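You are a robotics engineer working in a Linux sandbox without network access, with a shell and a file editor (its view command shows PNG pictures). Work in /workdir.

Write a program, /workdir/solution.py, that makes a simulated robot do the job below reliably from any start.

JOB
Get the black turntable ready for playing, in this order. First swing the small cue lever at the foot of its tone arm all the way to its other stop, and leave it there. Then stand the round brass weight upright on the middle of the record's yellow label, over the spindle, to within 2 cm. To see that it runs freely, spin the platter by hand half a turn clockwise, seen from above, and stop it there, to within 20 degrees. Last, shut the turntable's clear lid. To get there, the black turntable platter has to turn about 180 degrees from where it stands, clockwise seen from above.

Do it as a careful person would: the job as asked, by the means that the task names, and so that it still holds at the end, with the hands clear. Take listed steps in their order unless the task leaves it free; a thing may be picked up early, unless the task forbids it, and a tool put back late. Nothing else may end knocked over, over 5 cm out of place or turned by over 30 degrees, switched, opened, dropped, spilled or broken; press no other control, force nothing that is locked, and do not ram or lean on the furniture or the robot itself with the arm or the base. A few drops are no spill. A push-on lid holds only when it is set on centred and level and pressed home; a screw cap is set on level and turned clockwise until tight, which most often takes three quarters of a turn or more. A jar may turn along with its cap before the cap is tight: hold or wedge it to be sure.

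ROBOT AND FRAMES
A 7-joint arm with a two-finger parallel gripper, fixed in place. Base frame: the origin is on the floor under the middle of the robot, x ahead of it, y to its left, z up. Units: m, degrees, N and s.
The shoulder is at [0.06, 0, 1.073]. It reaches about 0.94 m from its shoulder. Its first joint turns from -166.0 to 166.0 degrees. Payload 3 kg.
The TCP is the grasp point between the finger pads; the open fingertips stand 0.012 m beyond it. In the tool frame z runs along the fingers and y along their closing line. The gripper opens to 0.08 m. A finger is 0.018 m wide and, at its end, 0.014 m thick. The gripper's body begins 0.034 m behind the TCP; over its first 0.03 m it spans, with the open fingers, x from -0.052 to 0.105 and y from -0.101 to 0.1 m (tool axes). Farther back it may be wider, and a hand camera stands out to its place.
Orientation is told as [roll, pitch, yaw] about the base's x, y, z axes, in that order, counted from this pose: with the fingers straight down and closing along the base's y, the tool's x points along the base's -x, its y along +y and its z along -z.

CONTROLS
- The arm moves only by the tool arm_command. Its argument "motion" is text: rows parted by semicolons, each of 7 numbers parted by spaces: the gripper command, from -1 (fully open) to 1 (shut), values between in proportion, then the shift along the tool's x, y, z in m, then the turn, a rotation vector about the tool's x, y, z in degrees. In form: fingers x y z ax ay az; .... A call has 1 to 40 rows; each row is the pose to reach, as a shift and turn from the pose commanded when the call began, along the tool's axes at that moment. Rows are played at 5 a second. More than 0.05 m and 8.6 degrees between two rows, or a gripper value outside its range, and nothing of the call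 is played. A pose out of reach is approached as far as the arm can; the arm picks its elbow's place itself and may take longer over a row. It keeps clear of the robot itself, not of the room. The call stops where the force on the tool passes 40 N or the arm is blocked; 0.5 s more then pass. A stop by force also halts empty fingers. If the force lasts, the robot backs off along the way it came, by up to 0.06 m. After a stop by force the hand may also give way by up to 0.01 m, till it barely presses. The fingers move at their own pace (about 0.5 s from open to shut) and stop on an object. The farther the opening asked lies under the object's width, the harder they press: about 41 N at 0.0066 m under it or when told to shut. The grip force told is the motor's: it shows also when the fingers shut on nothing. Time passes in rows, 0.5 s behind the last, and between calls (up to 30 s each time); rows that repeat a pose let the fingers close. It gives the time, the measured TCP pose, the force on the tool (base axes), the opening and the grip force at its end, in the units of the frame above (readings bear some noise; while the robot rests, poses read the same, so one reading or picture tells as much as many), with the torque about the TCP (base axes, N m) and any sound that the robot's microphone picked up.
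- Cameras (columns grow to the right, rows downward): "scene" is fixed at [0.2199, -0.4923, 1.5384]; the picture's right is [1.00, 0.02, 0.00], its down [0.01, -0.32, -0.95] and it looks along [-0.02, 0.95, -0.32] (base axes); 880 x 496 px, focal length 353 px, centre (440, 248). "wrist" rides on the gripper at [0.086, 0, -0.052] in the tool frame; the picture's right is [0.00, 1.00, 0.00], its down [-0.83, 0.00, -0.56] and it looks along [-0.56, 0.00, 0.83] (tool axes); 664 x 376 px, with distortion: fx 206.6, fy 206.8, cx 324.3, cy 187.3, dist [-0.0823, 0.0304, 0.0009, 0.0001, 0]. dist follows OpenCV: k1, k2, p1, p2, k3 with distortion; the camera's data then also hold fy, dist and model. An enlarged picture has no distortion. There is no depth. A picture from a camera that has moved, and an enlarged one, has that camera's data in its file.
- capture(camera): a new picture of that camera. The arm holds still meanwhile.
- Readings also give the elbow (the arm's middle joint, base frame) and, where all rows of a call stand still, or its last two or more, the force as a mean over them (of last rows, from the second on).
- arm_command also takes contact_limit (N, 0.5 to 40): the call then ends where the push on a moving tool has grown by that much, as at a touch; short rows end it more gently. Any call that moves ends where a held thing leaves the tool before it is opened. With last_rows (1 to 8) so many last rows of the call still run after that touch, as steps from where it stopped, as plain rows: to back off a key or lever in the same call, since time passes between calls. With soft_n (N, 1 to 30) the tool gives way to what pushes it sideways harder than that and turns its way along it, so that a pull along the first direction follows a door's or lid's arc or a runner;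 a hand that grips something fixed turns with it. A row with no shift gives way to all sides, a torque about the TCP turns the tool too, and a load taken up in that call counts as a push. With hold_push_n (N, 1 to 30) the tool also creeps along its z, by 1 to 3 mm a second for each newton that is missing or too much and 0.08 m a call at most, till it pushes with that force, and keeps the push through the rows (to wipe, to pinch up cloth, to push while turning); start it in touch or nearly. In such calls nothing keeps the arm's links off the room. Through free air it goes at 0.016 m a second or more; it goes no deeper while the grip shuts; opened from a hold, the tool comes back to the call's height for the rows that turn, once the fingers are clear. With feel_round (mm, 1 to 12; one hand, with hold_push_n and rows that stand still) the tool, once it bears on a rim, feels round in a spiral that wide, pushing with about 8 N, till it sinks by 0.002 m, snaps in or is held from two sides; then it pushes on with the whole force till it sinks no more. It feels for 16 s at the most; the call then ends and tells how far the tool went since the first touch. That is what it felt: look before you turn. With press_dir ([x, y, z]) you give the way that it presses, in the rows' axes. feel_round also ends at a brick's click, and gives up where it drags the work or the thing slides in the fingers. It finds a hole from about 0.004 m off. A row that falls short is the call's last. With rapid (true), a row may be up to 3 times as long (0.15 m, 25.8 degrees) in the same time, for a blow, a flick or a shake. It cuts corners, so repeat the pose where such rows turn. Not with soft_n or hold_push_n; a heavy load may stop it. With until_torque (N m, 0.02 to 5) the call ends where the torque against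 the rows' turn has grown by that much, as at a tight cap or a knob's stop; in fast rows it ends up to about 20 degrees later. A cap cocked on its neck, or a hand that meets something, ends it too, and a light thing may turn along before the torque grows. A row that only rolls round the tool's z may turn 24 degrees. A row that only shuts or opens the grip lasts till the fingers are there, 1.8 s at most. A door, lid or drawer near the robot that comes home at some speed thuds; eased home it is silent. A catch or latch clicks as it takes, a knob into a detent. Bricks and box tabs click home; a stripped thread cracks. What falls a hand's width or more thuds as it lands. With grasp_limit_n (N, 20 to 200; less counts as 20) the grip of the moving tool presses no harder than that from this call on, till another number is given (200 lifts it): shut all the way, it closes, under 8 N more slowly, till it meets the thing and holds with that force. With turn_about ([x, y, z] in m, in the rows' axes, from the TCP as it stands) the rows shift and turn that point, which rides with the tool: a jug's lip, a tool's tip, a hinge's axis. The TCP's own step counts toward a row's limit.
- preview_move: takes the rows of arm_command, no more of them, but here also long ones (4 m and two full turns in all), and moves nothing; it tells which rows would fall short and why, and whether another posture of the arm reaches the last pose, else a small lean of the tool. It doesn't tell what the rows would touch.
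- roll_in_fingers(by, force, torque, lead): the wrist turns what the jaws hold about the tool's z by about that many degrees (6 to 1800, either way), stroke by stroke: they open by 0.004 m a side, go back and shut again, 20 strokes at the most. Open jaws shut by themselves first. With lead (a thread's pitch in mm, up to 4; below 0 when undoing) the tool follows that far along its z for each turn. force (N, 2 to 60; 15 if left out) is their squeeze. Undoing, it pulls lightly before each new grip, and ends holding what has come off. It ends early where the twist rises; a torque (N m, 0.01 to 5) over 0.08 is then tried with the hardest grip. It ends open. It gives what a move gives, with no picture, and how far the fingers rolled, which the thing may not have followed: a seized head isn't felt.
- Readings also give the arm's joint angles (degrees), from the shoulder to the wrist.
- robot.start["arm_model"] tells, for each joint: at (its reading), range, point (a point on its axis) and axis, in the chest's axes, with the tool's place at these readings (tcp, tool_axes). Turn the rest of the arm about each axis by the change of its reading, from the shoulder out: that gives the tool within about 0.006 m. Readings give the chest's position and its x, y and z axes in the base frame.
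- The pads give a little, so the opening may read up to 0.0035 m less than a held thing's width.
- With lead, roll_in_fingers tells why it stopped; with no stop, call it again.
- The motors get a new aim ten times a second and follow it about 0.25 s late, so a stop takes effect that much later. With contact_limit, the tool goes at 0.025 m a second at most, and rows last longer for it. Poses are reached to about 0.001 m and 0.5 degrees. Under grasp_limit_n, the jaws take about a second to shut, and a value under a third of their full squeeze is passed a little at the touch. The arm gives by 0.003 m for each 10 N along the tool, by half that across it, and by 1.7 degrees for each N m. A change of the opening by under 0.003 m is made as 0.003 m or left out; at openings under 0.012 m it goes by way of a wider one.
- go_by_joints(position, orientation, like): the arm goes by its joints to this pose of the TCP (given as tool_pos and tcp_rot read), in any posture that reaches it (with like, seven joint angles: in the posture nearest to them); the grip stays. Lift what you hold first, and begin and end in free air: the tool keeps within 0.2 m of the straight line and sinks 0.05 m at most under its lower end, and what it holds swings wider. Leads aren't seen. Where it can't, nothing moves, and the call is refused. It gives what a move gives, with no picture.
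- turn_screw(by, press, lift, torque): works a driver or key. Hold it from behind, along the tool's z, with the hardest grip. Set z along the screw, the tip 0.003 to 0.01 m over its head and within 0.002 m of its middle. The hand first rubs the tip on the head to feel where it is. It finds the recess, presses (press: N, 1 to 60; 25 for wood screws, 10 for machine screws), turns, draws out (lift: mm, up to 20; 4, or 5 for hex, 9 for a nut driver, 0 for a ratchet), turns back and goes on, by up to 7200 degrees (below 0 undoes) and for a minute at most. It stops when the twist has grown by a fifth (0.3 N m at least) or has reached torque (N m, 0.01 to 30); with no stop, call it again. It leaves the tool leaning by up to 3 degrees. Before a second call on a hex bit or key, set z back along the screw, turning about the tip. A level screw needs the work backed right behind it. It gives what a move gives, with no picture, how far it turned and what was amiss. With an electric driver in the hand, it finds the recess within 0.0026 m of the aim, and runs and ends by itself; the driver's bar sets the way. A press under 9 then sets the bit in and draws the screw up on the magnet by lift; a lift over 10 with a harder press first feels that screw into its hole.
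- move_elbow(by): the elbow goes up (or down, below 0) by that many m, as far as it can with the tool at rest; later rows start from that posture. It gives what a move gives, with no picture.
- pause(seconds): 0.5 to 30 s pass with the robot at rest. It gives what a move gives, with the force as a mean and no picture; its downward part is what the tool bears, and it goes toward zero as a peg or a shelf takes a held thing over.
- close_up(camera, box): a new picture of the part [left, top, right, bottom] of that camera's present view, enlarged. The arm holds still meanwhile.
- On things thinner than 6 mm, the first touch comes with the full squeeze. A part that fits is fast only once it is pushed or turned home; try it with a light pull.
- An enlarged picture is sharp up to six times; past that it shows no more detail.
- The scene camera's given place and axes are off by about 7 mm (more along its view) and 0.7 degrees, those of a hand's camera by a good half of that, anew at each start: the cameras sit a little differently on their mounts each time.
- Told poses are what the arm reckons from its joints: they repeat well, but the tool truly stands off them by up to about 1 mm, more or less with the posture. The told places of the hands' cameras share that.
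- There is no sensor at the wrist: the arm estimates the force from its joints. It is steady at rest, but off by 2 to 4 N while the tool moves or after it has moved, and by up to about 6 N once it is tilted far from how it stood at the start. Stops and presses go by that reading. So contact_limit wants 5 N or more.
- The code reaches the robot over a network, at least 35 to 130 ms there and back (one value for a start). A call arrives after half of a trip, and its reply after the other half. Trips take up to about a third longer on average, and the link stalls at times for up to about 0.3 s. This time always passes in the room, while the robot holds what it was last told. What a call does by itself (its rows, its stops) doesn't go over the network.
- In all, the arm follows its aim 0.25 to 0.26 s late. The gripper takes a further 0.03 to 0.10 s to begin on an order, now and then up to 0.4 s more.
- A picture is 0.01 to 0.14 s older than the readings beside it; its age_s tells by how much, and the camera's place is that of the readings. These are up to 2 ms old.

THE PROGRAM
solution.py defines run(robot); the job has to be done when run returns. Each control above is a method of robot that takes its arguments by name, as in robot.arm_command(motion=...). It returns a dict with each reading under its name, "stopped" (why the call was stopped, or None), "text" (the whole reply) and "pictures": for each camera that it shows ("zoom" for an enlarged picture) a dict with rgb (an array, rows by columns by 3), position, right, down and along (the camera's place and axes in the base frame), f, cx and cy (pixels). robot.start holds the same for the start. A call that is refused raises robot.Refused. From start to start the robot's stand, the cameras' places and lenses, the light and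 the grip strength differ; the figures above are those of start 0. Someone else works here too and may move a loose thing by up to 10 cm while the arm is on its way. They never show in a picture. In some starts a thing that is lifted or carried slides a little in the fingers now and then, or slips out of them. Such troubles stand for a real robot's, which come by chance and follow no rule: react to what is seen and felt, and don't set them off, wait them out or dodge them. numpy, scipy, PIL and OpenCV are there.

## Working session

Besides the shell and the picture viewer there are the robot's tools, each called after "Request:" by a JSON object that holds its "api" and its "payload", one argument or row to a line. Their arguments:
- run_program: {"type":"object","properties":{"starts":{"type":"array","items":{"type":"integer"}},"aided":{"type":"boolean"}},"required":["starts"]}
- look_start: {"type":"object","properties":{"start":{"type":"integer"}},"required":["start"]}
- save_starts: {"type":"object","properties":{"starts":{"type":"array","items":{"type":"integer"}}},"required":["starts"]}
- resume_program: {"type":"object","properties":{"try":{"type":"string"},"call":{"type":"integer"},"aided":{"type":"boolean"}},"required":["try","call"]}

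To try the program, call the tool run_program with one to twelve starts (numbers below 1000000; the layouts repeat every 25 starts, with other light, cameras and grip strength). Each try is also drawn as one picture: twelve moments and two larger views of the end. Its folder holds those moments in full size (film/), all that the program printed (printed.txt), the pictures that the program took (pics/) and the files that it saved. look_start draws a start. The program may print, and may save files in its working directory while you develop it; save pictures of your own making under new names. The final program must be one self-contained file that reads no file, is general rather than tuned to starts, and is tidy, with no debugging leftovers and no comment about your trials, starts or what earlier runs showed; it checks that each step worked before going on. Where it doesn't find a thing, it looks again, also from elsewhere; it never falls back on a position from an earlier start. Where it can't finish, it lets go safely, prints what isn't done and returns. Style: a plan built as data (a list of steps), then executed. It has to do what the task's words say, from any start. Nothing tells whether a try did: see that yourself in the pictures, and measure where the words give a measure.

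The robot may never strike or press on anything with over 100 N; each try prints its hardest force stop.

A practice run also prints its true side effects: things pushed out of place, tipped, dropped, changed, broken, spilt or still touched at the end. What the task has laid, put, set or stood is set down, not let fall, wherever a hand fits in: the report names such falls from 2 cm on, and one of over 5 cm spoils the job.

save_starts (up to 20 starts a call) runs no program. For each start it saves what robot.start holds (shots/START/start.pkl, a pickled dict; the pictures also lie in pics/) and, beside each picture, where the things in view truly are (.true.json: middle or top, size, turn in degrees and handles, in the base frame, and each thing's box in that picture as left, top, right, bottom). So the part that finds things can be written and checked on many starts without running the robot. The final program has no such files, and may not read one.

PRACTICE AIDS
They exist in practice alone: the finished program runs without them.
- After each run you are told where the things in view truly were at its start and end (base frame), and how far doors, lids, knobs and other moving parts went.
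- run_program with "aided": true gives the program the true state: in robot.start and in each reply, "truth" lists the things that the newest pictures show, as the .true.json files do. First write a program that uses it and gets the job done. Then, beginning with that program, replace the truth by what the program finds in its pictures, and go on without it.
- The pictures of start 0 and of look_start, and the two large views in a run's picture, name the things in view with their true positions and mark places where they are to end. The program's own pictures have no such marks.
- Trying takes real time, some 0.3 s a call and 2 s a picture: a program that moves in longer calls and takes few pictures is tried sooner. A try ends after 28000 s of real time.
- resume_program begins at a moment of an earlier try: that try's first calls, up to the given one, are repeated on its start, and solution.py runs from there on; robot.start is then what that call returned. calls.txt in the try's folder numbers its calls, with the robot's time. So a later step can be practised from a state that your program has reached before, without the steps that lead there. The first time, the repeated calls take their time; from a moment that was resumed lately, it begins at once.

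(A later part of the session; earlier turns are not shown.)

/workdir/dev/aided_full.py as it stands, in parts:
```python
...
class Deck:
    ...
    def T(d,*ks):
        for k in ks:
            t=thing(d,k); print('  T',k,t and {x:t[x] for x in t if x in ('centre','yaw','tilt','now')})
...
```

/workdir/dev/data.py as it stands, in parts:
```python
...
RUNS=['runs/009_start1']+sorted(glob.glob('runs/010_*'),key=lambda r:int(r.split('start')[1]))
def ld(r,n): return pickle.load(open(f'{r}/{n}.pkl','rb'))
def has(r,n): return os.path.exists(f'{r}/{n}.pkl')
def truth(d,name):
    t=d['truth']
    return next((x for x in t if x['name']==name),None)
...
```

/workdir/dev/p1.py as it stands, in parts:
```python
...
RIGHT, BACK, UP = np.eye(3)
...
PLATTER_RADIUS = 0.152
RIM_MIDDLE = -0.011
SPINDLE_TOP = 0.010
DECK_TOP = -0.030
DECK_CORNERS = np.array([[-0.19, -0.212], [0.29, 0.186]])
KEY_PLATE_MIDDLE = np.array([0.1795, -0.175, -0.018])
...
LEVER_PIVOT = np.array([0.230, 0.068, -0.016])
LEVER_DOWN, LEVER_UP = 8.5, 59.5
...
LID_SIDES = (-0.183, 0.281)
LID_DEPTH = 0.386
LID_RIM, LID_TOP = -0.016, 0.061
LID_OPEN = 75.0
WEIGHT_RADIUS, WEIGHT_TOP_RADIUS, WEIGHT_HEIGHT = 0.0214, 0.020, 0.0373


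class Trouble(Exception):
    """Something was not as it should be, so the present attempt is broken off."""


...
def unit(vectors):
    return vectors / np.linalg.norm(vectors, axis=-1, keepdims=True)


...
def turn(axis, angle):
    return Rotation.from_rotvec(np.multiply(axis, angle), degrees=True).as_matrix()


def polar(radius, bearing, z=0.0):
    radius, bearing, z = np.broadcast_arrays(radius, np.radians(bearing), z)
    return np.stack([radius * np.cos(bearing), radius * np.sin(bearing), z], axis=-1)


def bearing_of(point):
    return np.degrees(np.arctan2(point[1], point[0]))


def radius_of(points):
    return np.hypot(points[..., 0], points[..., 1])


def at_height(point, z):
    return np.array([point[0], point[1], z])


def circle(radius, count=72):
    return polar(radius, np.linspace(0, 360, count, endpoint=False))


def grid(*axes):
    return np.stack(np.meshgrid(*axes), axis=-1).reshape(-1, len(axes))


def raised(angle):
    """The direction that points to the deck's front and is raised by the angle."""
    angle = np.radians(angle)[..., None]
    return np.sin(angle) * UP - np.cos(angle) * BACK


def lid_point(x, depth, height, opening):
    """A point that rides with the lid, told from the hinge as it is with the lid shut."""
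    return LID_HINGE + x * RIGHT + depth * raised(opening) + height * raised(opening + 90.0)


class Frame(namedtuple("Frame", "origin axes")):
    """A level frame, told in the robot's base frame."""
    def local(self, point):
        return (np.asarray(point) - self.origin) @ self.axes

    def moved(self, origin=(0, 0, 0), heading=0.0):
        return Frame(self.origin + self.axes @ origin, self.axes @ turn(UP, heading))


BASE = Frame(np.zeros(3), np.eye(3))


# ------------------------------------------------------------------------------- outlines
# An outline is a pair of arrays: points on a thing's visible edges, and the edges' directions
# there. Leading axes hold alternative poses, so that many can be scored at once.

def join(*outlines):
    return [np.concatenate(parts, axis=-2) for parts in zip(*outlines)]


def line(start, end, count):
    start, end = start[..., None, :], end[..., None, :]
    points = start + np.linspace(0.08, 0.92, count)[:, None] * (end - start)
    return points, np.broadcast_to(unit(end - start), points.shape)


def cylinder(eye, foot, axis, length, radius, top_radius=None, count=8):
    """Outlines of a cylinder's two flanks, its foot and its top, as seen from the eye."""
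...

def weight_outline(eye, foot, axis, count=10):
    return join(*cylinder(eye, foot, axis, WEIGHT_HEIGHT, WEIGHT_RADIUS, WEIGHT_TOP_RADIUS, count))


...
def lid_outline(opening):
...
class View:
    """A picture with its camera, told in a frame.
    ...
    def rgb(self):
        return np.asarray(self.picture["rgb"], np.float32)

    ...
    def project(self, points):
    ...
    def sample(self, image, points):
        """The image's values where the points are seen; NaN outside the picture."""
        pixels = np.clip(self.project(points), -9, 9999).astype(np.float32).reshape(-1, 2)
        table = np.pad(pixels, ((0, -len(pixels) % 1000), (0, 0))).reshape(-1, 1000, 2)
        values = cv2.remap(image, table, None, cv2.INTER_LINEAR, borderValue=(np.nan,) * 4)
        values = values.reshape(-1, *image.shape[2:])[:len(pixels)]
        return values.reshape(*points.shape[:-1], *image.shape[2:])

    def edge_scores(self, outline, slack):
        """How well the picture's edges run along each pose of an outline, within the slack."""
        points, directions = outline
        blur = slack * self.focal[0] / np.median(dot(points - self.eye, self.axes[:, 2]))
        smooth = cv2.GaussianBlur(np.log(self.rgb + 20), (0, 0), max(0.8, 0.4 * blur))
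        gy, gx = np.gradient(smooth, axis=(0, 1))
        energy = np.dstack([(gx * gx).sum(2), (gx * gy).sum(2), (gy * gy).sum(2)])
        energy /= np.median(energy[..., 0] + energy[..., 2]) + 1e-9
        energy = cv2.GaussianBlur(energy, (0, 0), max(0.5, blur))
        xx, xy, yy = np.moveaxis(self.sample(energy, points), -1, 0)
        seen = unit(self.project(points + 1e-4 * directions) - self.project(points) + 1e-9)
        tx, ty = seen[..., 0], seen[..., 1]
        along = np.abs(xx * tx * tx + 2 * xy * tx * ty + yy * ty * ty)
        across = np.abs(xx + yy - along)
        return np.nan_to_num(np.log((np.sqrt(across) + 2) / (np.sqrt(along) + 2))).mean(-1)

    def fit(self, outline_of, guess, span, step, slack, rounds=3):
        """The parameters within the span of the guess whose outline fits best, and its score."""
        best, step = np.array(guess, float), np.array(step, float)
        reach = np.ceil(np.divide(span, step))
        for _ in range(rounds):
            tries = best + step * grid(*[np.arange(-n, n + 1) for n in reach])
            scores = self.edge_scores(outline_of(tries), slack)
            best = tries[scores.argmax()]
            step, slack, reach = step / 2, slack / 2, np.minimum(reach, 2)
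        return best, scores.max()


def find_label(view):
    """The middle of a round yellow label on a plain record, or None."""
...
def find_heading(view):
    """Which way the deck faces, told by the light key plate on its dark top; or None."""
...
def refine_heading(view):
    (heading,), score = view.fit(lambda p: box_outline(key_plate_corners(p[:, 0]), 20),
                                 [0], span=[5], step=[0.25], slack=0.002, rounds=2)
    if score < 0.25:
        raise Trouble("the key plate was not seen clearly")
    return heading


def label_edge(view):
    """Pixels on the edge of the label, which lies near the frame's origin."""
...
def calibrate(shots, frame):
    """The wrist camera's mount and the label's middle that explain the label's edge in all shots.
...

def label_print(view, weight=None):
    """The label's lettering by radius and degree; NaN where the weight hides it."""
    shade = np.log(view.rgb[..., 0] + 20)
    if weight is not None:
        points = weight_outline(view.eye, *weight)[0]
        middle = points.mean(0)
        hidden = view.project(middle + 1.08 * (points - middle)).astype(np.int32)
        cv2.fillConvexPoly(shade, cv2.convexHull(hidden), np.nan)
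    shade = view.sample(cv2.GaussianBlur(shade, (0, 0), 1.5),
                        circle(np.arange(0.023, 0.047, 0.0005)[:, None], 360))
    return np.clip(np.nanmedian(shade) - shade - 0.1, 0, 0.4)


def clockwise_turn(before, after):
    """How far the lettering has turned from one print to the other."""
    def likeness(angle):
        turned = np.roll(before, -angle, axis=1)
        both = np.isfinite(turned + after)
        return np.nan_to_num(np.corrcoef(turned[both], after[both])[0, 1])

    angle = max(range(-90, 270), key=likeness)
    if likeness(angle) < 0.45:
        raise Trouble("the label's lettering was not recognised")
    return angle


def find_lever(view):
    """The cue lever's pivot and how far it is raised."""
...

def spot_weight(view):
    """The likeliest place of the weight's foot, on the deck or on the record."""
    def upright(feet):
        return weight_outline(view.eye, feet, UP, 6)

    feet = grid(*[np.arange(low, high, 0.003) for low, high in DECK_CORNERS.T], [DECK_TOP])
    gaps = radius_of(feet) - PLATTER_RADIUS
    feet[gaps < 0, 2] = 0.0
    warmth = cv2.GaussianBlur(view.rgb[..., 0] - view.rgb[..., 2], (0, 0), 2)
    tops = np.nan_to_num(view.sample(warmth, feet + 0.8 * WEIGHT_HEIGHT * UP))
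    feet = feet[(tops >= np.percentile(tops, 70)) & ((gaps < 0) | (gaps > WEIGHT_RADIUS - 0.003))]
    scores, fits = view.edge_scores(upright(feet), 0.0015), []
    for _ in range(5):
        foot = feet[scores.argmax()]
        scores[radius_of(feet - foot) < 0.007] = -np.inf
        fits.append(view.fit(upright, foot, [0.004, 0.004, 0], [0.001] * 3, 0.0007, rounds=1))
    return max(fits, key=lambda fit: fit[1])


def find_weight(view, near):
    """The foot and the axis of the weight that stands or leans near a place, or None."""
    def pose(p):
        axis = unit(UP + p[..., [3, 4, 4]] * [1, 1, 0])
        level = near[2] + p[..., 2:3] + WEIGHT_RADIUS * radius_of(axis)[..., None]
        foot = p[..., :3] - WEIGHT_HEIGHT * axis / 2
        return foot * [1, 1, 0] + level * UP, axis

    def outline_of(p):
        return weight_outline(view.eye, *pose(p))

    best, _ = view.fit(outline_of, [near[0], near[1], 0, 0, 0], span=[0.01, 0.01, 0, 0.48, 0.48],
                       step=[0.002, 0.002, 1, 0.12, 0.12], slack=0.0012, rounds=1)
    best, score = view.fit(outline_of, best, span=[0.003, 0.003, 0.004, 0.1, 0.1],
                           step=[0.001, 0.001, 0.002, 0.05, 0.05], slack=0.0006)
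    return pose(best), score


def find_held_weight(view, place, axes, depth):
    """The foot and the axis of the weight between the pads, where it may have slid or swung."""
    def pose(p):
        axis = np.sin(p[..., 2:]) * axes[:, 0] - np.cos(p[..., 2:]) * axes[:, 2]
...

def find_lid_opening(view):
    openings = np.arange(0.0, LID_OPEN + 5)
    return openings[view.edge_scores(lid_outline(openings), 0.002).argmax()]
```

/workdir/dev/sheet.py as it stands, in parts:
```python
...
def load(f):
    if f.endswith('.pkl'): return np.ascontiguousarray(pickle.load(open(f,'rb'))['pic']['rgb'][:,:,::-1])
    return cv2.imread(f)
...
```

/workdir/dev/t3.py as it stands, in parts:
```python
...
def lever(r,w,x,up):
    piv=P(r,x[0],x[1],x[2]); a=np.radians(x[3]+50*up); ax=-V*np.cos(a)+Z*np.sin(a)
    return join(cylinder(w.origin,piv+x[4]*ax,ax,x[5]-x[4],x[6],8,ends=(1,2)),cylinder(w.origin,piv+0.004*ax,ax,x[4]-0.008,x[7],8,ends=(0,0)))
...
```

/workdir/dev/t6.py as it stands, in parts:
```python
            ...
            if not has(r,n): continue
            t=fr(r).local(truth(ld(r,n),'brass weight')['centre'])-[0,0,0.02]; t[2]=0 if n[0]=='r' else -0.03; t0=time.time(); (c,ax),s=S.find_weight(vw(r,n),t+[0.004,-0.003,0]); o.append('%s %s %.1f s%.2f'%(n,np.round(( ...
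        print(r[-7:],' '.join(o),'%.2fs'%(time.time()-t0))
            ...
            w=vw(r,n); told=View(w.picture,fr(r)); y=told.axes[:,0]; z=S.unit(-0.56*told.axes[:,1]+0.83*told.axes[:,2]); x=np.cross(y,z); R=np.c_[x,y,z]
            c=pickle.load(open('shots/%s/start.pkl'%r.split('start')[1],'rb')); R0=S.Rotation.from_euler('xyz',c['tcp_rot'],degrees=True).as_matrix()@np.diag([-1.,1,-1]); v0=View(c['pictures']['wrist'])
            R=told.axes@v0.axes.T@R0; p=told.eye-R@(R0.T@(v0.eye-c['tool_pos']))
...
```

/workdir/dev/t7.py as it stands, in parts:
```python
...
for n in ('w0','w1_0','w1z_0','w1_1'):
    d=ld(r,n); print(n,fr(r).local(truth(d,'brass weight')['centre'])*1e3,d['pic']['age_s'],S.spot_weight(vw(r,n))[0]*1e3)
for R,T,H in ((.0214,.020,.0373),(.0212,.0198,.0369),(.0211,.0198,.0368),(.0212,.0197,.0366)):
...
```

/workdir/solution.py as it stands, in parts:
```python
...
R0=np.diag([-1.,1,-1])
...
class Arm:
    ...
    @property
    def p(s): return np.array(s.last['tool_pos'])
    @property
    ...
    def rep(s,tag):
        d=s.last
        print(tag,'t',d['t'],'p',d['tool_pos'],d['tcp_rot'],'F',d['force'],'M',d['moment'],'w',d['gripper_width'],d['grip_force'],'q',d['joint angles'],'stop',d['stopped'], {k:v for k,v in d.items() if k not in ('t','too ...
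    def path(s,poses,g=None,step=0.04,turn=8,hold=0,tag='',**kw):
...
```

```bash
cd /workdir
python - <<'E'
s=open('dev/p1.py').read()
s=s.replace('0.0214, 0.020, 0.0373','0.0213, 0.0199, 0.037')
s=s.replace('''"""How well the picture's edges run along each pose of an outline, within the slack."""''','''"""How well the picture's edges run along an outline at each point, within the slack."""''')
s=s.replace('(np.sqrt(along) + 2))).mean(-1)','(np.sqrt(along) + 2)))')
s=s.replace('scores = self.edge_scores(outline_of(tries), slack)','scores = self.edge_scores(outline_of(tries), slack).mean(-1)')
s=s.replace('view.edge_scores(lid_outline(openings), 0.002).argmax()','view.edge_scores(lid_outline(openings), 0.002).mean(-1).argmax()')
s=s.replace('''def weight_outline(eye, foot, axis, count=10):
    return join(*cylinder(eye, foot, axis, WEIGHT_HEIGHT, WEIGHT_RADIUS, WEIGHT_TOP_RADIUS, count))
''','''def weight_edges(eye, foot, axis, count=10):
    return cylinder(eye, foot, axis, WEIGHT_HEIGHT, WEIGHT_RADIUS, WEIGHT_TOP_RADIUS, count)
''')
a=s.index('def label_print'); b=s.index('def clockwise_turn')
s=s[:a]+'''def label_print(view, under_weight=False):
    """The label's lettering by radius and degree; NaN where the weight hides it."""
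    shade = np.log(view.rgb[..., 0] + 20)
    if under_weight:
        silhouette = view.project(1.1 * join(*weight_edges(view.eye, np.zeros(3), UP))[0])
        cv2.fillConvexPoly(shade, cv2.convexHull(silhouette.astype(np.int32)), np.nan)
    shade = view.sample(cv2.GaussianBlur(shade, (0, 0), 1.5),
                        circle(np.arange(0.023, 0.047, 0.0005)[:, None], 360))
    return np.clip(np.nanmedian(shade) - shade - 0.1, 0, 0.4)


'''+s[b:]
a=s.index('def spot_weight'); b=s.index('def find_lid_opening')
s=s[:a]+'''def spot_weight(view):
    """The likeliest place of the weight's foot, on the deck or on the record."""
    def upright(feet):
        return join(*weight_edges(view.eye, feet, UP, 6))

    feet = grid(*[np.arange(low, high, 0.003) for low, high in DECK_CORNERS.T], [DECK_TOP])
    gaps = radius_of(feet) - PLATTER_RADIUS
    feet[gaps < 0, 2] = 0.0
    warmth = cv2.GaussianBlur(view.rgb[..., 0] - view.rgb[..., 2], (0, 0), 2)
    tops = np.nan_to_num(view.sample(warmth, feet + 0.8 * WEIGHT_HEIGHT * UP))
    feet = feet[(tops >= np.percentile(tops, 70)) & ((gaps < 0) | (gaps > WEIGHT_RADIUS - 0.003))]
    scores, fits = view.edge_scores(upright(feet), 0.0015).mean(-1), []
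    for _ in range(5):
        foot = feet[scores.argmax()]
        scores[radius_of(feet - foot) < 0.007] = -np.inf
        fits.append(view.fit(upright, foot, [0.004, 0.004, 0], [0.001] * 3, 0.0007, rounds=1))
    foot, score = max(fits, key=lambda fit: fit[1])
    if score < 0.45:
        raise Trouble("the weight was not found")
    return foot


def find_weight(view, near):
    """The weight that stands or leans near a place on the deck or the record, or None."""
    floor = 0.0 if near[2] > DECK_TOP / 2 else DECK_TOP

    def pose(p):
        """Parameters: its middle's x and y, its gap to the floor, and its lean in x and y."""
        axis = unit(UP + p[..., [3, 4, 4]] * [1, 1, 0])
        foot = p[..., :3] - WEIGHT_HEIGHT / 2 * axis * [1, 1, 0]
        return foot + (floor + WEIGHT_RADIUS * radius_of(axis)[..., None]) * UP, axis

    def outline_of(p):
        return join(*weight_edges(view.eye, *pose(p)))

    best, _ = view.fit(outline_of, [near[0], near[1], 0, 0, 0], span=[0.01, 0.01, 0, 0.48, 0.48],
                       step=[0.002, 0.002, 1, 0.12, 0.12], slack=0.0012, rounds=1)
    best, _ = view.fit(outline_of, best, span=[0.003, 0.003, 0.004, 0.1, 0.1],
                       step=[0.001, 0.001, 0.002, 0.05, 0.05], slack=0.0006)
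    weight = Weight(*pose(best))
    top = view.edge_scores(weight_edges(view.eye, *weight)[2], 0.0003)
    return weight if np.mean(top > 0.25) > 0.7 else None


def find_held_weight(view, place, axes):
    """The weight between the pads, where it may have slid or swung.

    The far side of its top is left out, since glare on the record can hide it.
    """
    def pose(p):
        """Parameters: its shift across the pads, how far its foot hangs down, and its swing."""
        axis = np.sin(p[..., 2:]) * axes[:, 0] - np.cos(p[..., 2:]) * axes[:, 2]
        return place + p[..., :1] * axes[:, 0] - p[..., 1:2] * axis, axis

    def outline_of(p):
        flanks, foot, top = weight_edges(view.eye, *pose(p))
        return join(flanks, foot, [part[..., 6:-6, :] for part in top])

    best, score = view.fit(outline_of, [0, GRIP_HEIGHT + 0.005, 0], span=[0.009, 0.012, 0.5],
                           step=[0.001, 0.001, 0.05], slack=0.0006)
    if score < 0.4:
        raise Trouble("the weight was not seen between the fingers")
    return Weight(*pose(best))


'''+s[b:]
s=s.replace('''

class Trouble(Exception):''','''
# How the hand works on it.
OPEN, SHUT = -1.0, 1.0
FINGER_OVERHANG = 0.012
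LOWER_FINGERTIP = np.array([0.0, -0.04, FINGER_OVERHANG])
GRIP_HEIGHT = 0.021
OVER_RECORD, OVER_SPINDLE = 0.009, SPINDLE_TOP + 0.007
STROKE_START, STROKE_END = -70.0, -130.0
HALF_TURN = 180
OVERVIEW = np.array([0.04, -0.17, 0.224])
LABEL_VIEW = np.array([0.0, -0.01, 0.114])
LID_VIEW = np.array([0.05, -0.25, 0.47])
OTHER_VIEWPOINTS = np.array([[0, 0, 0], [0.02, -0.02, 0.01], [-0.02, -0.01, 0.02]])


class Trouble(Exception):''')
s=s.replace('''BASE = Frame(np.zeros(3), np.eye(3))
''','''BASE = Frame(np.zeros(3), np.eye(3))


class Weight(namedtuple("Weight", "foot axis")):
    """The brass weight, told by the middle of its underside and its axis."""

    @property
    def middle(self):
        return self.foot + GRIP_HEIGHT * self.axis

    @property
    def upright(self):
        return radius_of(self.axis) < np.sin(np.radians(5))

    @property
    def seated(self):
        return self.upright and radius_of(self.foot) < 0.005 and self.foot[2] < 0.004
''')
open('dev/p1.py','w').write(s)
E
cat > dev/p2.py <<'E'


# ------------------------------------------------------------------------------- moving

def hand(yaw=0.0, lean=0.0, bank=0.0):
    """Tool axes with the fingers down and the camera in front, then turned about z, x and y."""
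    down = np.column_stack([-BACK, -RIGHT, -UP])
    return turn(BACK, bank) @ turn(RIGHT, lean) @ turn(UP, yaw) @ down


class Rig:
    """The arm with its gripper and wrist camera. Poses are (place, axes) in the present frame."""

    TOOL_AT_ZERO = np.diag([-1.0, 1.0, -1.0])

    def __init__(self, robot):
        self.robot, self.reading = robot, robot.start
        self.frame, self.mount, self.grip = BASE, np.zeros(6), OPEN
        self.shoulder = np.add(robot.start["chest position"], robot.start["arm_model"]["point"][0])
        self.first_place, self.first_axes = self.place, self.axes

    @property
    def place(self):
        return self.frame.local(self.reading["tool_pos"])

    @property
    def axes(self):
        told = Rotation.from_euler("xyz", self.reading["tcp_rot"], degrees=True).as_matrix()
        return self.frame.axes.T @ told @ self.TOOL_AT_ZERO

    @property
    def holds_weight(self):
        return self.grip == SHUT and 0.035 < self.reading["gripper_width"] < 0.05

    def view(self, picture):
        return View(picture, self.frame, self.mount)

    def look(self):
        return self.view(self.robot.capture(camera="wrist")["pictures"]["wrist"])

    def zoom(self, centre, size):
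        """An enlarged view of all that lies within the size of the centre."""
        points = centre + size * np.vstack([circle(1.0, 8), 0.7 * UP, -0.7 * UP])
        first = View(self.robot.start["pictures"]["wrist"], BASE, self.mount)
        pixels = first.project(self.first_place
                               + (points - self.place) @ self.axes @ self.first_axes.T)
        whole = np.array(first.rgb.shape[1::-1])
        extent = whole * np.clip(np.max(np.ptp(pixels, axis=0) / whole), 1 / 6, 1)
        corner = np.clip((pixels.min(0) + pixels.max(0) - extent) / 2, 0, whole - extent)
        box = [int(value) for value in (*corner, *(corner + extent))]
        return self.view(self.robot.close_up(camera="wrist", box=box)["pictures"]["zoom"])

    def play(self, poses, step=0.04, hold=0, **options):
        """Goes straight from pose to pose. Tells why the arm stopped on the way, if it did."""
        rows, (place, axes) = [], (self.place, self.axes)
        for goal, goal_axes in poses:
            swing = Rotation.from_matrix(axes.T @ goal_axes).as_rotvec(degrees=True)
            count = int(max(np.linalg.norm(goal - place) / step, np.linalg.norm(swing) / 8)) + 1
            rows += [(place + share * (goal - place), axes @ turn(swing, share))
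                     for share in np.arange(1, count + 1) / count]
            place, axes = goal, goal_axes
        rows += rows[-1:] * hold
        for first in range(0, len(rows), 40):
            motion = "; ".join(self.row_text(*row) for row in rows[first:first + 40])
            self.reading = self.robot.arm_command(motion=motion, **options)
            if self.reading["stopped"]:
                return self.reading["stopped"]
        return None

    def row_text(self, place, axes):
        swing = Rotation.from_matrix(self.axes.T @ axes).as_rotvec(degrees=True)
        shift = (place - self.place) @ self.axes
        return " ".join(f"{value:.5f}" for value in (self.grip, *shift, *swing))

    def move(self, *poses, step=0.04):
        """Goes through the poses and checks that the last one was reached."""
        stop = self.play(poses, step, hold=1)
        if stop or np.linalg.norm(self.place - poses[-1][0]) > 0.006:
            raise Trouble(stop or "the arm fell short of a pose")

    def probe(self, expected, direction, limit=6):
        """Feels along the direction for a touch that is expected with the TCP at that place.

        A touch that comes early is felt for again, since the force reading can mislead.
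        Tells how much too early the touch came.
        """
        goal = (expected + 0.007 * direction, self.axes)
        for _ in range(3):
            if not self.play([goal], step=0.003, contact_limit=limit):
                raise Trouble("nothing was felt where a touch was expected")
            early = (expected - self.place) @ direction
            if early < 0.003:
                break
        return early

    def set_grip(self, grip):
        if grip != self.grip:
            self.grip = grip
            self.play([(self.place, self.axes)], hold=3)

    def rise(self, z):
        if self.place[2] < z:
            self.move((at_height(self.place, z), self.axes))

    def easy_yaw(self, place):
        """The hand's yaw at which the last joint stands at zero there."""
        return bearing_of(place - self.frame.local(self.shoulder)) - 90

    def swing(self, place, axes):
        """Goes through free air by the joints, into the posture with the elbow on top."""
        position = self.frame.origin + self.frame.axes @ place
        turned = Rotation.from_matrix(self.frame.axes @ axes @ self.TOOL_AT_ZERO)
        orientation = turned.as_euler("xyz", degrees=True)
        bearing = bearing_of(position - self.shoulder)
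        like = [float(bearing), -10, 0, 85, 0, 105, float(bearing - orientation[2])]
        self.reading = self.robot.go_by_joints(position=position.tolist(),
                                               orientation=orientation.tolist(), like=like)
        if self.reading["stopped"]:
            raise Trouble(self.reading["stopped"])

    def stand_at(self, place):
        """Goes to a viewpoint in free air, and brings the elbow back on top if it has drifted."""
        self.move((place, hand()))
        if abs(self.reading["joint angles"][2]) > 15:
            self.swing(place, hand())

    def face(self, bearing):
        """Looks down from high up toward a bearing about the shoulder, in the base frame."""
        self.swing(self.shoulder + polar(0.4, bearing, 0.4), hand(yaw=bearing - 90))
        return self.look()


# ------------------------------------------------------------------------------- the job

Step = namedtuple("Step", "name look done act tries")


class Job:
    """Each step looks, and acts on what it saw, until a look shows that it is done."""

    def __init__(self, robot):
        self.robot, self.rig = robot, Rig(robot)
        self.setbacks = 0
        self.first_print = None
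        self.lever_was_down = False
        self.lid_felt_shut = False

    def plan(self):
        weight = (self.look_at_weight, lambda weight: weight.seated, self.place_weight)
        return [
            Step("find the turntable", self.look_for_turntable,
                 lambda _: self.first_print is not None, self.measure_turntable, 3),
            Step("swing the cue lever to its other stop", self.look_at_lever,
                 lambda lever: lever[1] > LEVER_UP - 3, self.raise_lever, 4),
            Step("stand the weight over the spindle", *weight, 8),
            Step("spin the platter half a turn clockwise", self.look_at_platter,
                 lambda turned: abs(turned - HALF_TURN) <= 6, self.stroke_platter, 9),
            Step("see that the weight still stands over the spindle", *weight, 4),
            Step("shut the lid", self.look_at_lid,
                 lambda opening: self.lid_felt_shut and opening <= 3, self.shut_lid, 3),
        ]

    def carry_out(self, step):
        self.setbacks = 0
        for tries_left in range(step.tries, -1, -1):
            try:
                seen = step.look()
                if step.done(seen):
                    return True
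                if tries_left:
                    step.act(seen)
            except (Trouble, self.robot.Refused) as trouble:
                print(f"{step.name}: {trouble}")
                self.setbacks += 1
                self.withdraw()
        return False

    def viewpoint(self, place):
        """After each setback things are looked at from somewhere else."""
        return place + OTHER_VIEWPOINTS[self.setbacks % len(OTHER_VIEWPOINTS)]

    def withdraw(self):
        """Sets down what is held, and draws the hand out the way its fingers point."""
        rig = self.rig
        try:
            if rig.holds_weight:
                self.set_weight_aside()
            rig.set_grip(OPEN)
            if rig.frame is not BASE:
                rig.move((rig.place - 0.06 * rig.axes[:, 2], rig.axes), step=0.02)
                rig.rise(LABEL_VIEW[2])
        except (Trouble, self.robot.Refused) as trouble:
            print(f"drawing back: {trouble}")

    # Finding the turntable.

    def look_for_turntable(self):
        """Sets the frame roughly: the label gives its origin and the key plate its heading."""
        rig = self.rig
        if self.first_print is not None:
            return
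        rig.frame = BASE
        for view in self.outlooks():
            hint = find_label(view)
            if hint is None:
                continue
            view = rig.face(bearing_of(hint - rig.shoulder) + 8 * self.setbacks)
            centre = find_label(view)
            heading = None if centre is None else find_heading(View(view.picture, BASE.moved(centre)))
            if heading is not None:
                rig.frame = BASE.moved(centre, heading)
                return
        raise Trouble("no turntable was seen")

    def outlooks(self):
        """Views from the hand where it stands, from the scene camera, and then all round."""
        rig = self.rig
        yield rig.face(bearing_of(rig.place - rig.shoulder))
        yield View(self.robot.start["pictures"]["scene"])
        for bearing in (0, 50, 100, 140, -50, -100, -140):
            yield rig.face(bearing)

    def measure_turntable(self, _):
        """Sets the frame and the camera's mount exactly, from the label as seen from all sides."""
        rig = self.rig
        rig.stand_at(self.viewpoint(OVERVIEW))
        centre = find_label(rig.look())
        if centre is None or np.linalg.norm(centre) > 0.05:
            raise Trouble("the label was not seen again from nearer")
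        rig.frame = rig.frame.moved(centre)
        key_plate = rig.zoom(KEY_PLATE_MIDDLE, 0.085)
        views = [rig.zoom(np.zeros(3), 0.065)]
        for place, axes in (([-0.01, -0.04, 0.124], hand(yaw=-45)),
                            ([0.02, -0.04, 0.124], hand(yaw=45)),
                            ([0.04, -0.04, 0.124], hand(yaw=125)),
                            ([0.08, -0.05, 0.104], hand(bank=35))):
            rig.move((self.viewpoint(place), axes))
            views.append(rig.zoom(np.zeros(3), 0.065))
        rig.mount, centre = calibrate([(v.picture, label_edge(v)) for v in views], rig.frame)
        rig.frame = rig.frame.moved(centre)
        rig.frame = rig.frame.moved(heading=refine_heading(rig.view(key_plate.picture)))
        self.first_print = label_print(rig.view(views[1].picture))

    # The cue lever. The hand banks, so that its lower finger reaches in beneath the tone arm.

    @staticmethod
    def fingertip_at(tip):
        axes = hand(bank=42)
        return tip - axes @ LOWER_FINGERTIP, axes

    def look_at_lever(self):
        rig = self.rig
        beside = LEVER_PIVOT + [0.06, -0.038, 0.06]
        if np.linalg.norm(rig.place - beside) > 0.1:
            rig.move(self.fingertip_at(beside + [0, -0.03, 0.06]))
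        rig.move(self.fingertip_at(self.viewpoint(beside)))
        pivot, angle = find_lever(rig.zoom(LEVER_PIVOT + [0, -0.018, 0.01], 0.036))
        self.lever_was_down |= angle < LEVER_DOWN + 10
        if not self.lever_was_down:
            raise Trouble("the cue lever does not stand at its lower stop")
        return pivot, angle

    def raise_lever(self, lever):
        """Feels for the deck, slips the fingertip under the handle and lifts it to its stop."""
        rig, (pivot, _) = self.rig, lever
        outside = pivot + [0.02, -0.038, 0.01]
        rig.move(self.fingertip_at(outside))
        if rig.probe(self.fingertip_at(at_height(outside, DECK_TOP + 0.0097))[0], -UP) > 0.003:
            raise Trouble("something is in the way beside the cue lever")
        level = (rig.place + rig.axes @ LOWER_FINGERTIP)[2] + 0.0012
        under = at_height(pivot + [-0.001, -0.038, 0], level)
        rig.move(self.fingertip_at(under + 0.011 * RIGHT))
        limit = 7 + 4 * self.lever_lifts
        self.lever_lifts += 1
        rig.play([self.fingertip_at(under)], step=0.003, contact_limit=limit)
        arc = [pivot + 0.031 * raised(angle) - 0.005 * raised(angle + 90) - [0.0045, 0.009, 0.003]
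               for angle in range(25, 81, 5)]
        rig.play([self.fingertip_at(tip) for tip in [under + 0.01 * UP, *arc]],
                 step=0.003, contact_limit=limit)
        rig.move((rig.place - 0.012 * BACK, rig.axes), self.fingertip_at(outside), step=0.01)

    # The weight.

    def look_at_weight(self):
        """Hovers over the weight until two looks agree on where it is, since it may be moved."""
        rig = self.rig
        rig.rise(0.1)
        rig.stand_at(self.viewpoint(OVERVIEW))
        foot, before = spot_weight(rig.look()), None
        for _ in range(6):
            over = before.middle if before else foot + GRIP_HEIGHT * UP
            rig.move((over + 0.073 * UP, self.grasping_axes(over)))
            weight = find_weight(rig.zoom(over, 0.04), at_height(over, foot[2]))
            if weight is None:
                foot = spot_weight(rig.look())
            elif before and np.linalg.norm(weight.middle - before.middle) < 0.002:
                return weight
            before = weight
        raise Trouble("the weight was not seen standing still")

    def grasping_axes(self, place):
        """The fingers close along the platter's rim, which keeps them off it and the spindle."""
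        yaw = bearing_of(place) + 90 if radius_of(place) > 0.006 else 0.0
        least = self.rig.easy_yaw(place) - 100
        return hand(yaw=least + (yaw - least) % 180)

    def place_weight(self, weight):
        self.pick_up(weight)
        self.carry_to_spindle()
        self.seat_weight()
        self.rig.set_grip(OPEN)

    def pick_up(self, weight):
        rig, axes = self.rig, self.rig.axes
        rig.move((weight.middle + 0.04 * UP, axes))
        rig.play([(weight.middle, axes)], hold=1, contact_limit=8)
        if np.linalg.norm(rig.place - weight.middle) > 0.003:
            raise Trouble("the fingers met something on their way down to the weight")
        rig.set_grip(SHUT)
        if not rig.holds_weight:
            raise Trouble("the fingers did not close on the weight")
        clear = OVER_RECORD if radius_of(weight.foot) > 0.045 else OVER_SPINDLE
        rig.move((at_height(rig.place, clear + GRIP_HEIGHT), axes), step=0.012)

    def hang_of_weight(self):
        """Where the held weight's foot is, from the TCP."""
        rig = self.rig
        if not rig.holds_weight:
            raise Trouble("the weight has slipped out")
        weight = find_held_weight(rig.zoom(rig.place - 0.004 * UP, 0.036), rig.place, rig.axes)
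        if not weight.upright:
            raise Trouble("the weight hangs askew in the fingers")
        return weight.foot - rig.place

    def carry_to_spindle(self):
        """The weight stays low, so that it would not fall far if it slipped."""
        rig, hang = self.rig, self.hang_of_weight()
        foot = rig.place + hang
        way = [OVER_SPINDLE * UP]
        if radius_of(foot) > 0.045:
            way[:0] = [at_height(foot, OVER_RECORD), polar(0.045, bearing_of(foot), OVER_RECORD),
                       polar(0.032, bearing_of(foot), OVER_SPINDLE)]
        rig.move(*[(point - hang, rig.axes) for point in way], step=0.02)

    def seat_weight(self):
        """Lowers it onto the record; if it rests on the spindle's tip, feels round for its bore."""
        rig, axes = self.rig, self.rig.axes
        for _ in range(3):
            hang = self.hang_of_weight()
            rig.move(((SPINDLE_TOP + 0.004) * UP - hang, axes))
            if rig.probe(-hang, -UP) > 0.003 and rig.holds_weight:
                rig.play([(rig.place, axes)], hold=2, hold_push_n=8, feel_round=5)
            if rig.holds_weight and (rig.place + hang)[2] < 0.003:
                return
            rig.rise(OVER_SPINDLE - hang[2])
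        raise Trouble("the weight does not go onto the spindle")

    def set_weight_aside(self):
        """Sets it down where it stands safely: away from the spindle and the platter's edge."""
        rig = self.rig
        radius, bearing = radius_of(rig.place), bearing_of(rig.place)
        if radius < PLATTER_RADIUS:
            rig.rise(OVER_SPINDLE + GRIP_HEIGHT)
            spot = polar(np.clip(radius, 0.06, 0.12), bearing if radius > 0.02 else -90, 0.0)
        else:
            spot = polar(max(radius, PLATTER_RADIUS + WEIGHT_RADIUS + 0.002), bearing, DECK_TOP)
        rig.move((at_height(spot, rig.place[2]), rig.axes), step=0.02)
        rig.probe(spot + GRIP_HEIGHT * UP, -UP)

    # The platter. The shut fingers press lightly on its rim and roll it along, stroke by stroke.

    def look_at_platter(self):
        rig = self.rig
        rig.rise(0.09)
        rig.move((self.viewpoint(LABEL_VIEW), hand()))
        return clockwise_turn(self.first_print, label_print(rig.zoom(np.zeros(3), 0.056), True))

    def stroke_platter(self, turned):
        def pose(radius, bearing, z=RIM_MIDDLE):
            return polar(radius, bearing, z), hand(yaw=bearing + 90)

        rig, longest = self.rig, STROKE_START - STROKE_END
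        stroke = np.clip(HALF_TURN - turned, -longest, longest)
        start = STROKE_START if stroke > 0 else STROKE_END
        touching, clear = PLATTER_RADIUS + 0.0095, PLATTER_RADIUS + 0.023
        rig.set_grip(SHUT)
        rig.move(pose(clear, start, 0.075), pose(clear, start, 0.015), pose(clear - 0.005, start))
        if rig.probe(pose(touching, start)[0], -polar(1.0, start)) > 0.003:
            raise Trouble("something is in the way beside the platter")
        bearings = [start] * 3 + list(np.linspace(start, start - stroke, 16))
        radius = radius_of(rig.place)
        rig.play([pose(radius, bearing) for bearing in bearings],
                 hold=3, hold_push_n=6, press_dir=[-1, 0, 0])
        rig.move(pose(clear - 0.003, bearing_of(rig.place)), step=0.004)

    # The lid. The shut fingers hook over its top edge, draw it down and ease it home.

    def look_at_lid(self):
        self.rig.stand_at(self.viewpoint(LID_VIEW))
        return find_lid_opening(self.rig.look())

    def shut_lid(self, _):
        def pose(x, depth, gap, opening):
            lean = max(0.0, 35 - 0.8 * (LID_OPEN - opening))
            place = lid_point(x, depth, LID_TOP + FINGER_OVERHANG + gap, opening)
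            return place, hand(yaw=179, lean=lean)

        rig = self.rig
        side, middle, edge = LID_SIDES[1] - 0.06, np.mean(LID_SIDES), LID_DEPTH - 0.006
        rig.set_grip(SHUT)
        rig.move((np.array([side, -0.13, 0.43]), hand(yaw=130, lean=20)),
                 (np.array([side, -0.05, 0.444]), hand(yaw=179, lean=35)),
                 pose(side, edge + 0.045, 0.022, LID_OPEN))
        if rig.play([pose(side, edge, 0.027, LID_OPEN)], contact_limit=7):
            raise Trouble("the fingers did not get behind the lid")
        rig.move(*[pose(side, edge, 0.007, opening) for opening in np.linspace(LID_OPEN, 30, 23)])
        rig.move(pose(side, edge, 0.037, 30), pose(middle, edge - 0.03, 0.037, 30))
        rig.move(*[pose(middle, edge - 0.03, 0.007, opening) for opening in np.linspace(30, 4, 14)])
        if rig.probe(pose(middle, edge - 0.03, 0.0, 0)[0], -UP, 7 + 5 * self.setbacks) > 0.004:
            raise Trouble("the lid does not go all the way down")
        self.lid_felt_shut = True
        rig.move(pose(middle, edge - 0.03, 0.15, 0))


def run(robot):
    job = Job(robot)
    plan = job.plan()
    for index, step in enumerate(plan):
        if not job.carry_out(step):
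            job.withdraw()
            print("Not done:", "; ".join(left.name for left in plan[index:]))
            return
    print("The turntable is ready for playing.")
E
sed -i 's/        self.lever_was_down = False/        self.lever_was_down, self.lever_lifts = False, 0/' dev/p2.py
cat > dev/p3.py <<'E'


# ---- dev logging
import pickle as _pk, time as _tm
np.set_printoptions(precision=1,suppress=True,linewidth=200)
_LOG=open('log.txt','w'); _N=[0]
def _log(*a): print(*a,file=_LOG); _LOG.flush()
def _fmt(x):
    if isinstance(x,Weight): return 'W(%s,%s)'%(x.foot*1e3,x.axis[:2]*57)
    if isinstance(x,np.ndarray): return str(x*1e3) if x.size<=6 else 'arr'
    if isinstance(x,tuple): return '('+','.join(_fmt(y) for y in x)+')'
    return '%.4f'%x if isinstance(x,float) else str(x)
def _wrap(name):
    f=globals()[name]
    def g(*a,**k):
        r=f(*a,**k); _log('  >',name,_fmt(r)); return r
    globals()[name]=g
for _n in 'find_label find_heading refine_heading calibrate clockwise_turn find_lever spot_weight find_weight find_held_weight find_lid_opening'.split(): _wrap(_n)
def _wrapm(cls,name,post):
    f=getattr(cls,name)
    def g(s,*a,**k):
        r=f(s,*a,**k); post(s,r,a,k); return r
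    setattr(cls,name,g)
def _state(s,r,a,k):
    d=s.reading; _log('t%.1f'%d['t'],s.place*1e3,'F',d['force'],'w%.4f'%d['gripper_width'],'q',np.round(d['joint angles']).astype(int),{x:k[x] for x in k if x not in('hold','step')} or '',(d['stopped'] or '')[:70],d.get('heard') or '')
def _pic(s,r,a,k):
    _N[0]+=1; _pk.dump(dict(pic=r.picture,frame=tuple(s.frame),mount=s.mount,place=s.place,axes=s.axes,args=a),open('p%02d.pkl'%_N[0],'wb')); _log('pic',_N[0])
_wrapm(Rig,'play',_state); _wrapm(Rig,'swing',_state); _wrapm(Rig,'look',_pic); _wrapm(Rig,'zoom',_pic); _wrapm(Rig,'probe',lambda s,r,a,k:_log('  probe early %.1f'%(r*1e3)))
_wrapm(Job,'carry_out',lambda s,r,a,k:_log('=====',a[0].name,r,s.rig.frame.origin*1e3,'%.2f'%bearing_of(s.rig.frame.axes[:,0])))
E
cat > dev/t8.py <<'E'
from data import *
import p1 as S
from p1 import View,BASE
def fr(r): return BASE.moved(CAL[r][1],-45.)
def vw(r,n): return View(ld(r,n)['pic'],fr(r),CAL[r][0])
for r in RUNS:
    o=[]
    for n in ('w1z_0','r0z','r3z'):
        t=fr(r).local(truth(ld(r,n),'brass weight')['centre'])-[0,0,0.02]; t[2]=0 if n[0]=='r' else -0.03; w=vw(r,n); W=S.find_weight(w,t+[0.004,-0.003,0])
        o.append('%s %s'%(n,W and '%s %.2f'%(np.round((W.foot-t)*1e3,1),np.mean(w.edge_scores(S.weight_edges(w.eye,*W)[2],0.0003)>0.25))))
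    for n in ('h0z','h2z','h3z'):
        n+='_1' if has(r,n+'_1') else '_0'
        w=vw(r,n); told=View(w.picture,fr(r))
        c=pickle.load(open('shots/%s/start.pkl'%r.split('start')[1],'rb')); R0=S.Rotation.from_euler('xyz',c['tcp_rot'],degrees=True).as_matrix()@np.diag([-1.,1,-1]); v0=View(c['pictures']['wrist'])
        R=told.axes@v0.axes.T@R0; p=told.eye-R@(R0.T@(v0.eye-c['tool_pos']))
        t=fr(r).local(truth(ld(r,n),'brass weight')['centre'])-[0,0,0.02]
        try: W=S.find_held_weight(w,p,R); o.append('%s %s %.1f'%(n,np.round((W.foot-t)*1e3,1),W.axis[1]*57))
        except S.Trouble: o.append('none')
    print(r[-7:],' '.join(o))
E
python dev/t8.py; cat dev/p1.py dev/p2.py dev/p3.py > solution.py; python -m pyflakes solution.py 2>/dev/null; wc -l dev/p1.py dev/p2.py
```

```text
_start1 w1z_0 [ 0.8 -1.8  0. ] 1.00 r0z [ 0.3 -0.8 -0.2] 0.97 r3z [ 0.2 -0.5 -0.6] 1.00 h0z_0 [-0.1 -4.   1.4] -0.1 h2z_0 [-0.3 -3.1  1.6] -1.8 h3z_0 [-1.  -1.9  0.9] -1.5
_start0 w1z_0 [0.5 0.8 0. ] 0.97 r0z [ 0.2  0.7 -0.2] 1.00 r3z [0.  0.7 0.3] 1.00 h0z_0 [ 0.4  2.2 -1.1] 0.5 h2z_0 [ 0.8  2.1 -1.6] 1.3 h3z_0 [ 0.8  2.5 -1.9] 1.3
_start2 w1z_0 [ 0.3 -0.5 -1. ] 1.00 r0z None r3z None h0z_1 [-0.1 -3.   3. ] -0.9 h2z_1 [-0.6 23.7 17. ] 15.9 h3z_1 [-0.8 15.4  5.7] 25.3
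_start3 w1z_0 [ 0.  -0.5  0. ] 1.00 r0z [-0.  -0.  -0.2] 1.00 r3z [-0.5  0.2 -0.2] 0.97 h0z_1 [ 0.1  1.6 -1.4] 0.9 h2z_1 [ 0.5  1.  -1.8] 0.6 h3z_1 [ 0.6  1.2 -2.2] 1.3
_start4 w1z_0 [ 0.  -0.5 -0.5] 0.97 r0z [-0.   0.2 -0.7] 0.93 r3z [ 0.   0.2 -0.5] 0.93 h0z_0 [ 0.9  1.1 -1. ] 1.3 h2z_0 [ 1.1  1.8 -1.1] 1.2 h3z_0 [ 0.7  0.8 -1. ] 2.2
_start5 w1z_0 [ 0.5  1.  -0.5] 0.87 r0z [ 1.2  1.2 -0.2] 0.97 r3z [ 1.   1.2 -0.1] 1.00 h0z_0 [1.1 0.6 0.1] -0.7 h2z_0 [ 1.   0.4 -0.8] 0.1 h3z_0 [ 1.1  1.2 -0.5] 0.1
_start6 w1z_0 [0.8 0.5 0.5] 0.77 r0z [ 1.2 -0.   0. ] 1.00 r3z [ 0.8 -0.2  0. ] 1.00 h0z_0 [1.  0.8 0.9] -0.1 h2z_0 [ 1.6  0.9 -1. ] 1.7 h3z_0 [1.8 0.3 0.3] 0.9
_start7 w1z_0 [ 0.5  0.8 -0.5] 0.97 r0z [ 0.8  1.2 -0.2] 0.97 r3z [ 1.5  1.7 -0.6] 0.93 h0z_1 [0.4 1.2 1. ] -0.5 h2z_1 [0.1 1.5 0.4] -1.2 h3z_1 [0.8 1.1 1.1] -0.8
_start8 w1z_0 [ 0.5  0.8 -0.5] 1.00 r0z [ 0.8  1.2 -0.7] 0.97 r3z [ 0.5  1.2 -0.2] 0.97 h0z_0 [0.7 0.7 0.9] -0.1 h2z_0 [0.1 1.  0.4] 0.3 h3z_0 [1.  1.3 1. ] -0.7
_start9 w1z_0 [ 0.3  0.  -0.5] 0.90 r0z [-0.2  0.7 -0.7] 0.97 r3z [ 0.   0.5 -0.7] 1.00 h0z_0 [-0.5  0.4  0.6] -0.7 h2z_0 [-0.3  0.1  0.1] -0.8 h3z_0 [-1.  -0.3  0.7] -0.7
start10 w1z_0 [-0.8 -0.8  0. ] 0.97 r0z [-1.2  0.7 -0.2] 0.97 r3z [-0.5  0.5 -0.2] 0.90 h0z_0 [-0.6  0.3  0.5] -0.9 h2z_0 [ 0.2 -0.3  0.7] -0.7 h3z_0 [-0.3  0.3 -0.9] 1.4
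start11 w1z_0 [-0.8 -0.5  0. ] 0.97 r0z [-0.7  0.5 -0.2] 0.97 r3z [-1.  -0.2 -0.2] 0.93 h0z_1 [ 0.3  0.7 -2.2] 1.5 h2z_1 [ 0.3  1.  -2.1] 1.1 h3z_1 [ 0.6  0.9 -2. ] 1.3
start12 w1z_0 [-0.3  1.3  0. ] 1.00 r0z [0.8 1.5 0. ] 1.00 r3z [-0.2  0.7 -0.5] 1.00 h0z_0 [0.9 1.3 0.2] -0.5 h2z_0 [0.5 1.  0.5] -0.9 h3z_0 [1.6 0.8 0.4] -0.9
  463 dev/p1.py
  433 dev/p2.py
  896 total
```

```bash
cd /workdir && python - <<'E'
s=open('dev/p2.py').read()
s=s.replace("if rig.probe(-hang, -UP) > 0.003 and rig.holds_weight:","if rig.probe(-hang, -UP) > SPINDLE_TOP / 2 and rig.holds_weight:").replace("(rig.place + hang)[2] < 0.003","(rig.place + hang)[2] < SPINDLE_TOP / 2")
open('dev/p2.py','w').write(s)
E
cat dev/p1.py dev/p2.py dev/p3.py > solution.py
```

```text
(no output)
```

Request:
{"api": "run_program", "payload": {
  "starts": [100,104]
}}

```text
start 100: the program ran to its end; ended at 225 s after 143 calls; force stops 0; side effects: none; picture: runs/012_start100/film.png
truly, at the start (base frame, m): black turntable cue lever middle [0.394, 0.499, 0.985], turned to -0.0 degrees (shut 0.0, open 50.0); brass weight middle [-0.015, 0.602, 0.986], turned -45.0 degrees; middle of the black turntable's record top [0.202, 0.632, 0.996], turned -45.0 degrees; black turntable platter middle [0.202, 0.632, 0.981], turned to -0.0 degrees (shut 0.0, open 360.0); turntable lid middle [0.361, 0.72, 1.188], turned to 75.0 degrees (shut 0.0, open 75.0); fir cone middle [0.657, -0.019, 0.967], turned -51.0 degrees; fir cone middle [0.71, -0.146, 0.965], turned 121.0 degrees
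truly, at the end (base frame, m): brass weight middle [0.203, 0.632, 1.016], turned 133.0 degrees; middle of the black turntable's record top [0.202, 0.632, 0.996], turned 134.0 degrees; black turntable platter middle [0.202, 0.632, 0.981], turned to 181.2 degrees (shut 0.0, open 360.0); turntable lid middle [0.224, 0.583, 1.028], turned to -0.0 degrees (shut 0.0, open 75.0)
truly, parts that move: black turntable cue lever turns from 0 (shut) to 50 (open) degrees: -0 at the start, -0 to 50 on the way, 49.9 at the end; black turntable platter turns from 0 (shut) to 360 (open) degrees: -0 at the start, -0 to 181.4 on the way, 181.2 at the end; turntable lid turns from 0 (shut) to 75 (open) degrees: 75 at the start, -0 to 75 on the way, -0 at the end; black turntable speed key slides from 0 (shut) to 2 (open) mm: -0 at the start, -0 to -0 on the way, -0 at the end; black turntable start key slides from 0 (shut) to 2 (open) mm: -0 at the start, -0 to -0 on the way, -0 at the end; black turntable arm tube turns from 0 (shut) to 14 (open) degrees: -0.1 at the start, -0.1 to 0.2 on the way, 0.2 at the end; black turntable tonearm turns from 0 (shut) to 51 (open) degrees: -0 at the start, -0 to -0 on the way, 0 at the end; stylus box lid turns from 0 (shut) to 105 (open) degrees: -0 at the start, -0 to -0 on the way, -0 at the end
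stand the weight over the spindle: the weight hangs askew in the fingers
stand the weight over the spindle: the weight hangs askew in the fingers
stand the weight over the spindle: the weight hangs askew in the fingers
The turntable is ready for playing.

start 104: the program ran to its end; ended at 160 s after 95 calls; force stops 0; side effects: none; picture: runs/012_start104/film.png
truly, at the start (base frame, m): brass weight middle [0.02, 0.496, 0.986], turned -45.0 degrees; middle of the black turntable's record top [0.237, 0.526, 0.996], turned -45.0 degrees; black turntable platter middle [0.237, 0.526, 0.981], turned to -0.0 degrees (shut 0.0, open 360.0); turntable lid middle [0.396, 0.614, 1.188], turned to 75.0 degrees (shut 0.0, open 75.0)
truly, at the end (base frame, m): brass weight middle [0.237, 0.526, 1.016], turned 128.0 degrees; middle of the black turntable's record top [0.237, 0.526, 0.996], turned 133.0 degrees; black turntable platter middle [0.237, 0.526, 0.981], turned to 181.7 degrees (shut 0.0, open 360.0); turntable lid middle [0.259, 0.477, 1.028], turned to -0.0 degrees (shut 0.0, open 75.0)
truly, parts that move: black turntable platter turns from 0 (shut) to 360 (open) degrees: -0 at the start, -0.1 to 181.7 on the way, 181.7 at the end; turntable lid turns from 0 (shut) to 75 (open) degrees: 75 at the start, -0 to 75 on the way, -0 at the end; black turntable speed key slides from 0 (shut) to 2 (open) mm: -0 at the start, -0 to -0 on the way, -0 at the end; black turntable start key slides from 0 (shut) to 2 (open) mm: -0 at the start, -0 to -0 on the way, -0 at the end; black turntable arm tube turns from 0 (shut) to 14 (open) degrees: -0.1 at the start, -0.1 to 0.2 on the way, 0.2 at the end; black turntable tonearm turns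 from 0 (shut) to 51 (open) degrees: -0 at the start, -0 to -0 on the way, 0 at the end; stylus box lid turns from 0 (shut) to 105 (open) degrees: -0 at the start, -0 to -0 on the way, -0 at the end; disc tray slides from 0 (shut) to 150 (open) mm: 0 at the start, 0 to 0 on the way, 0 at the end
The turntable is ready for playing.
```

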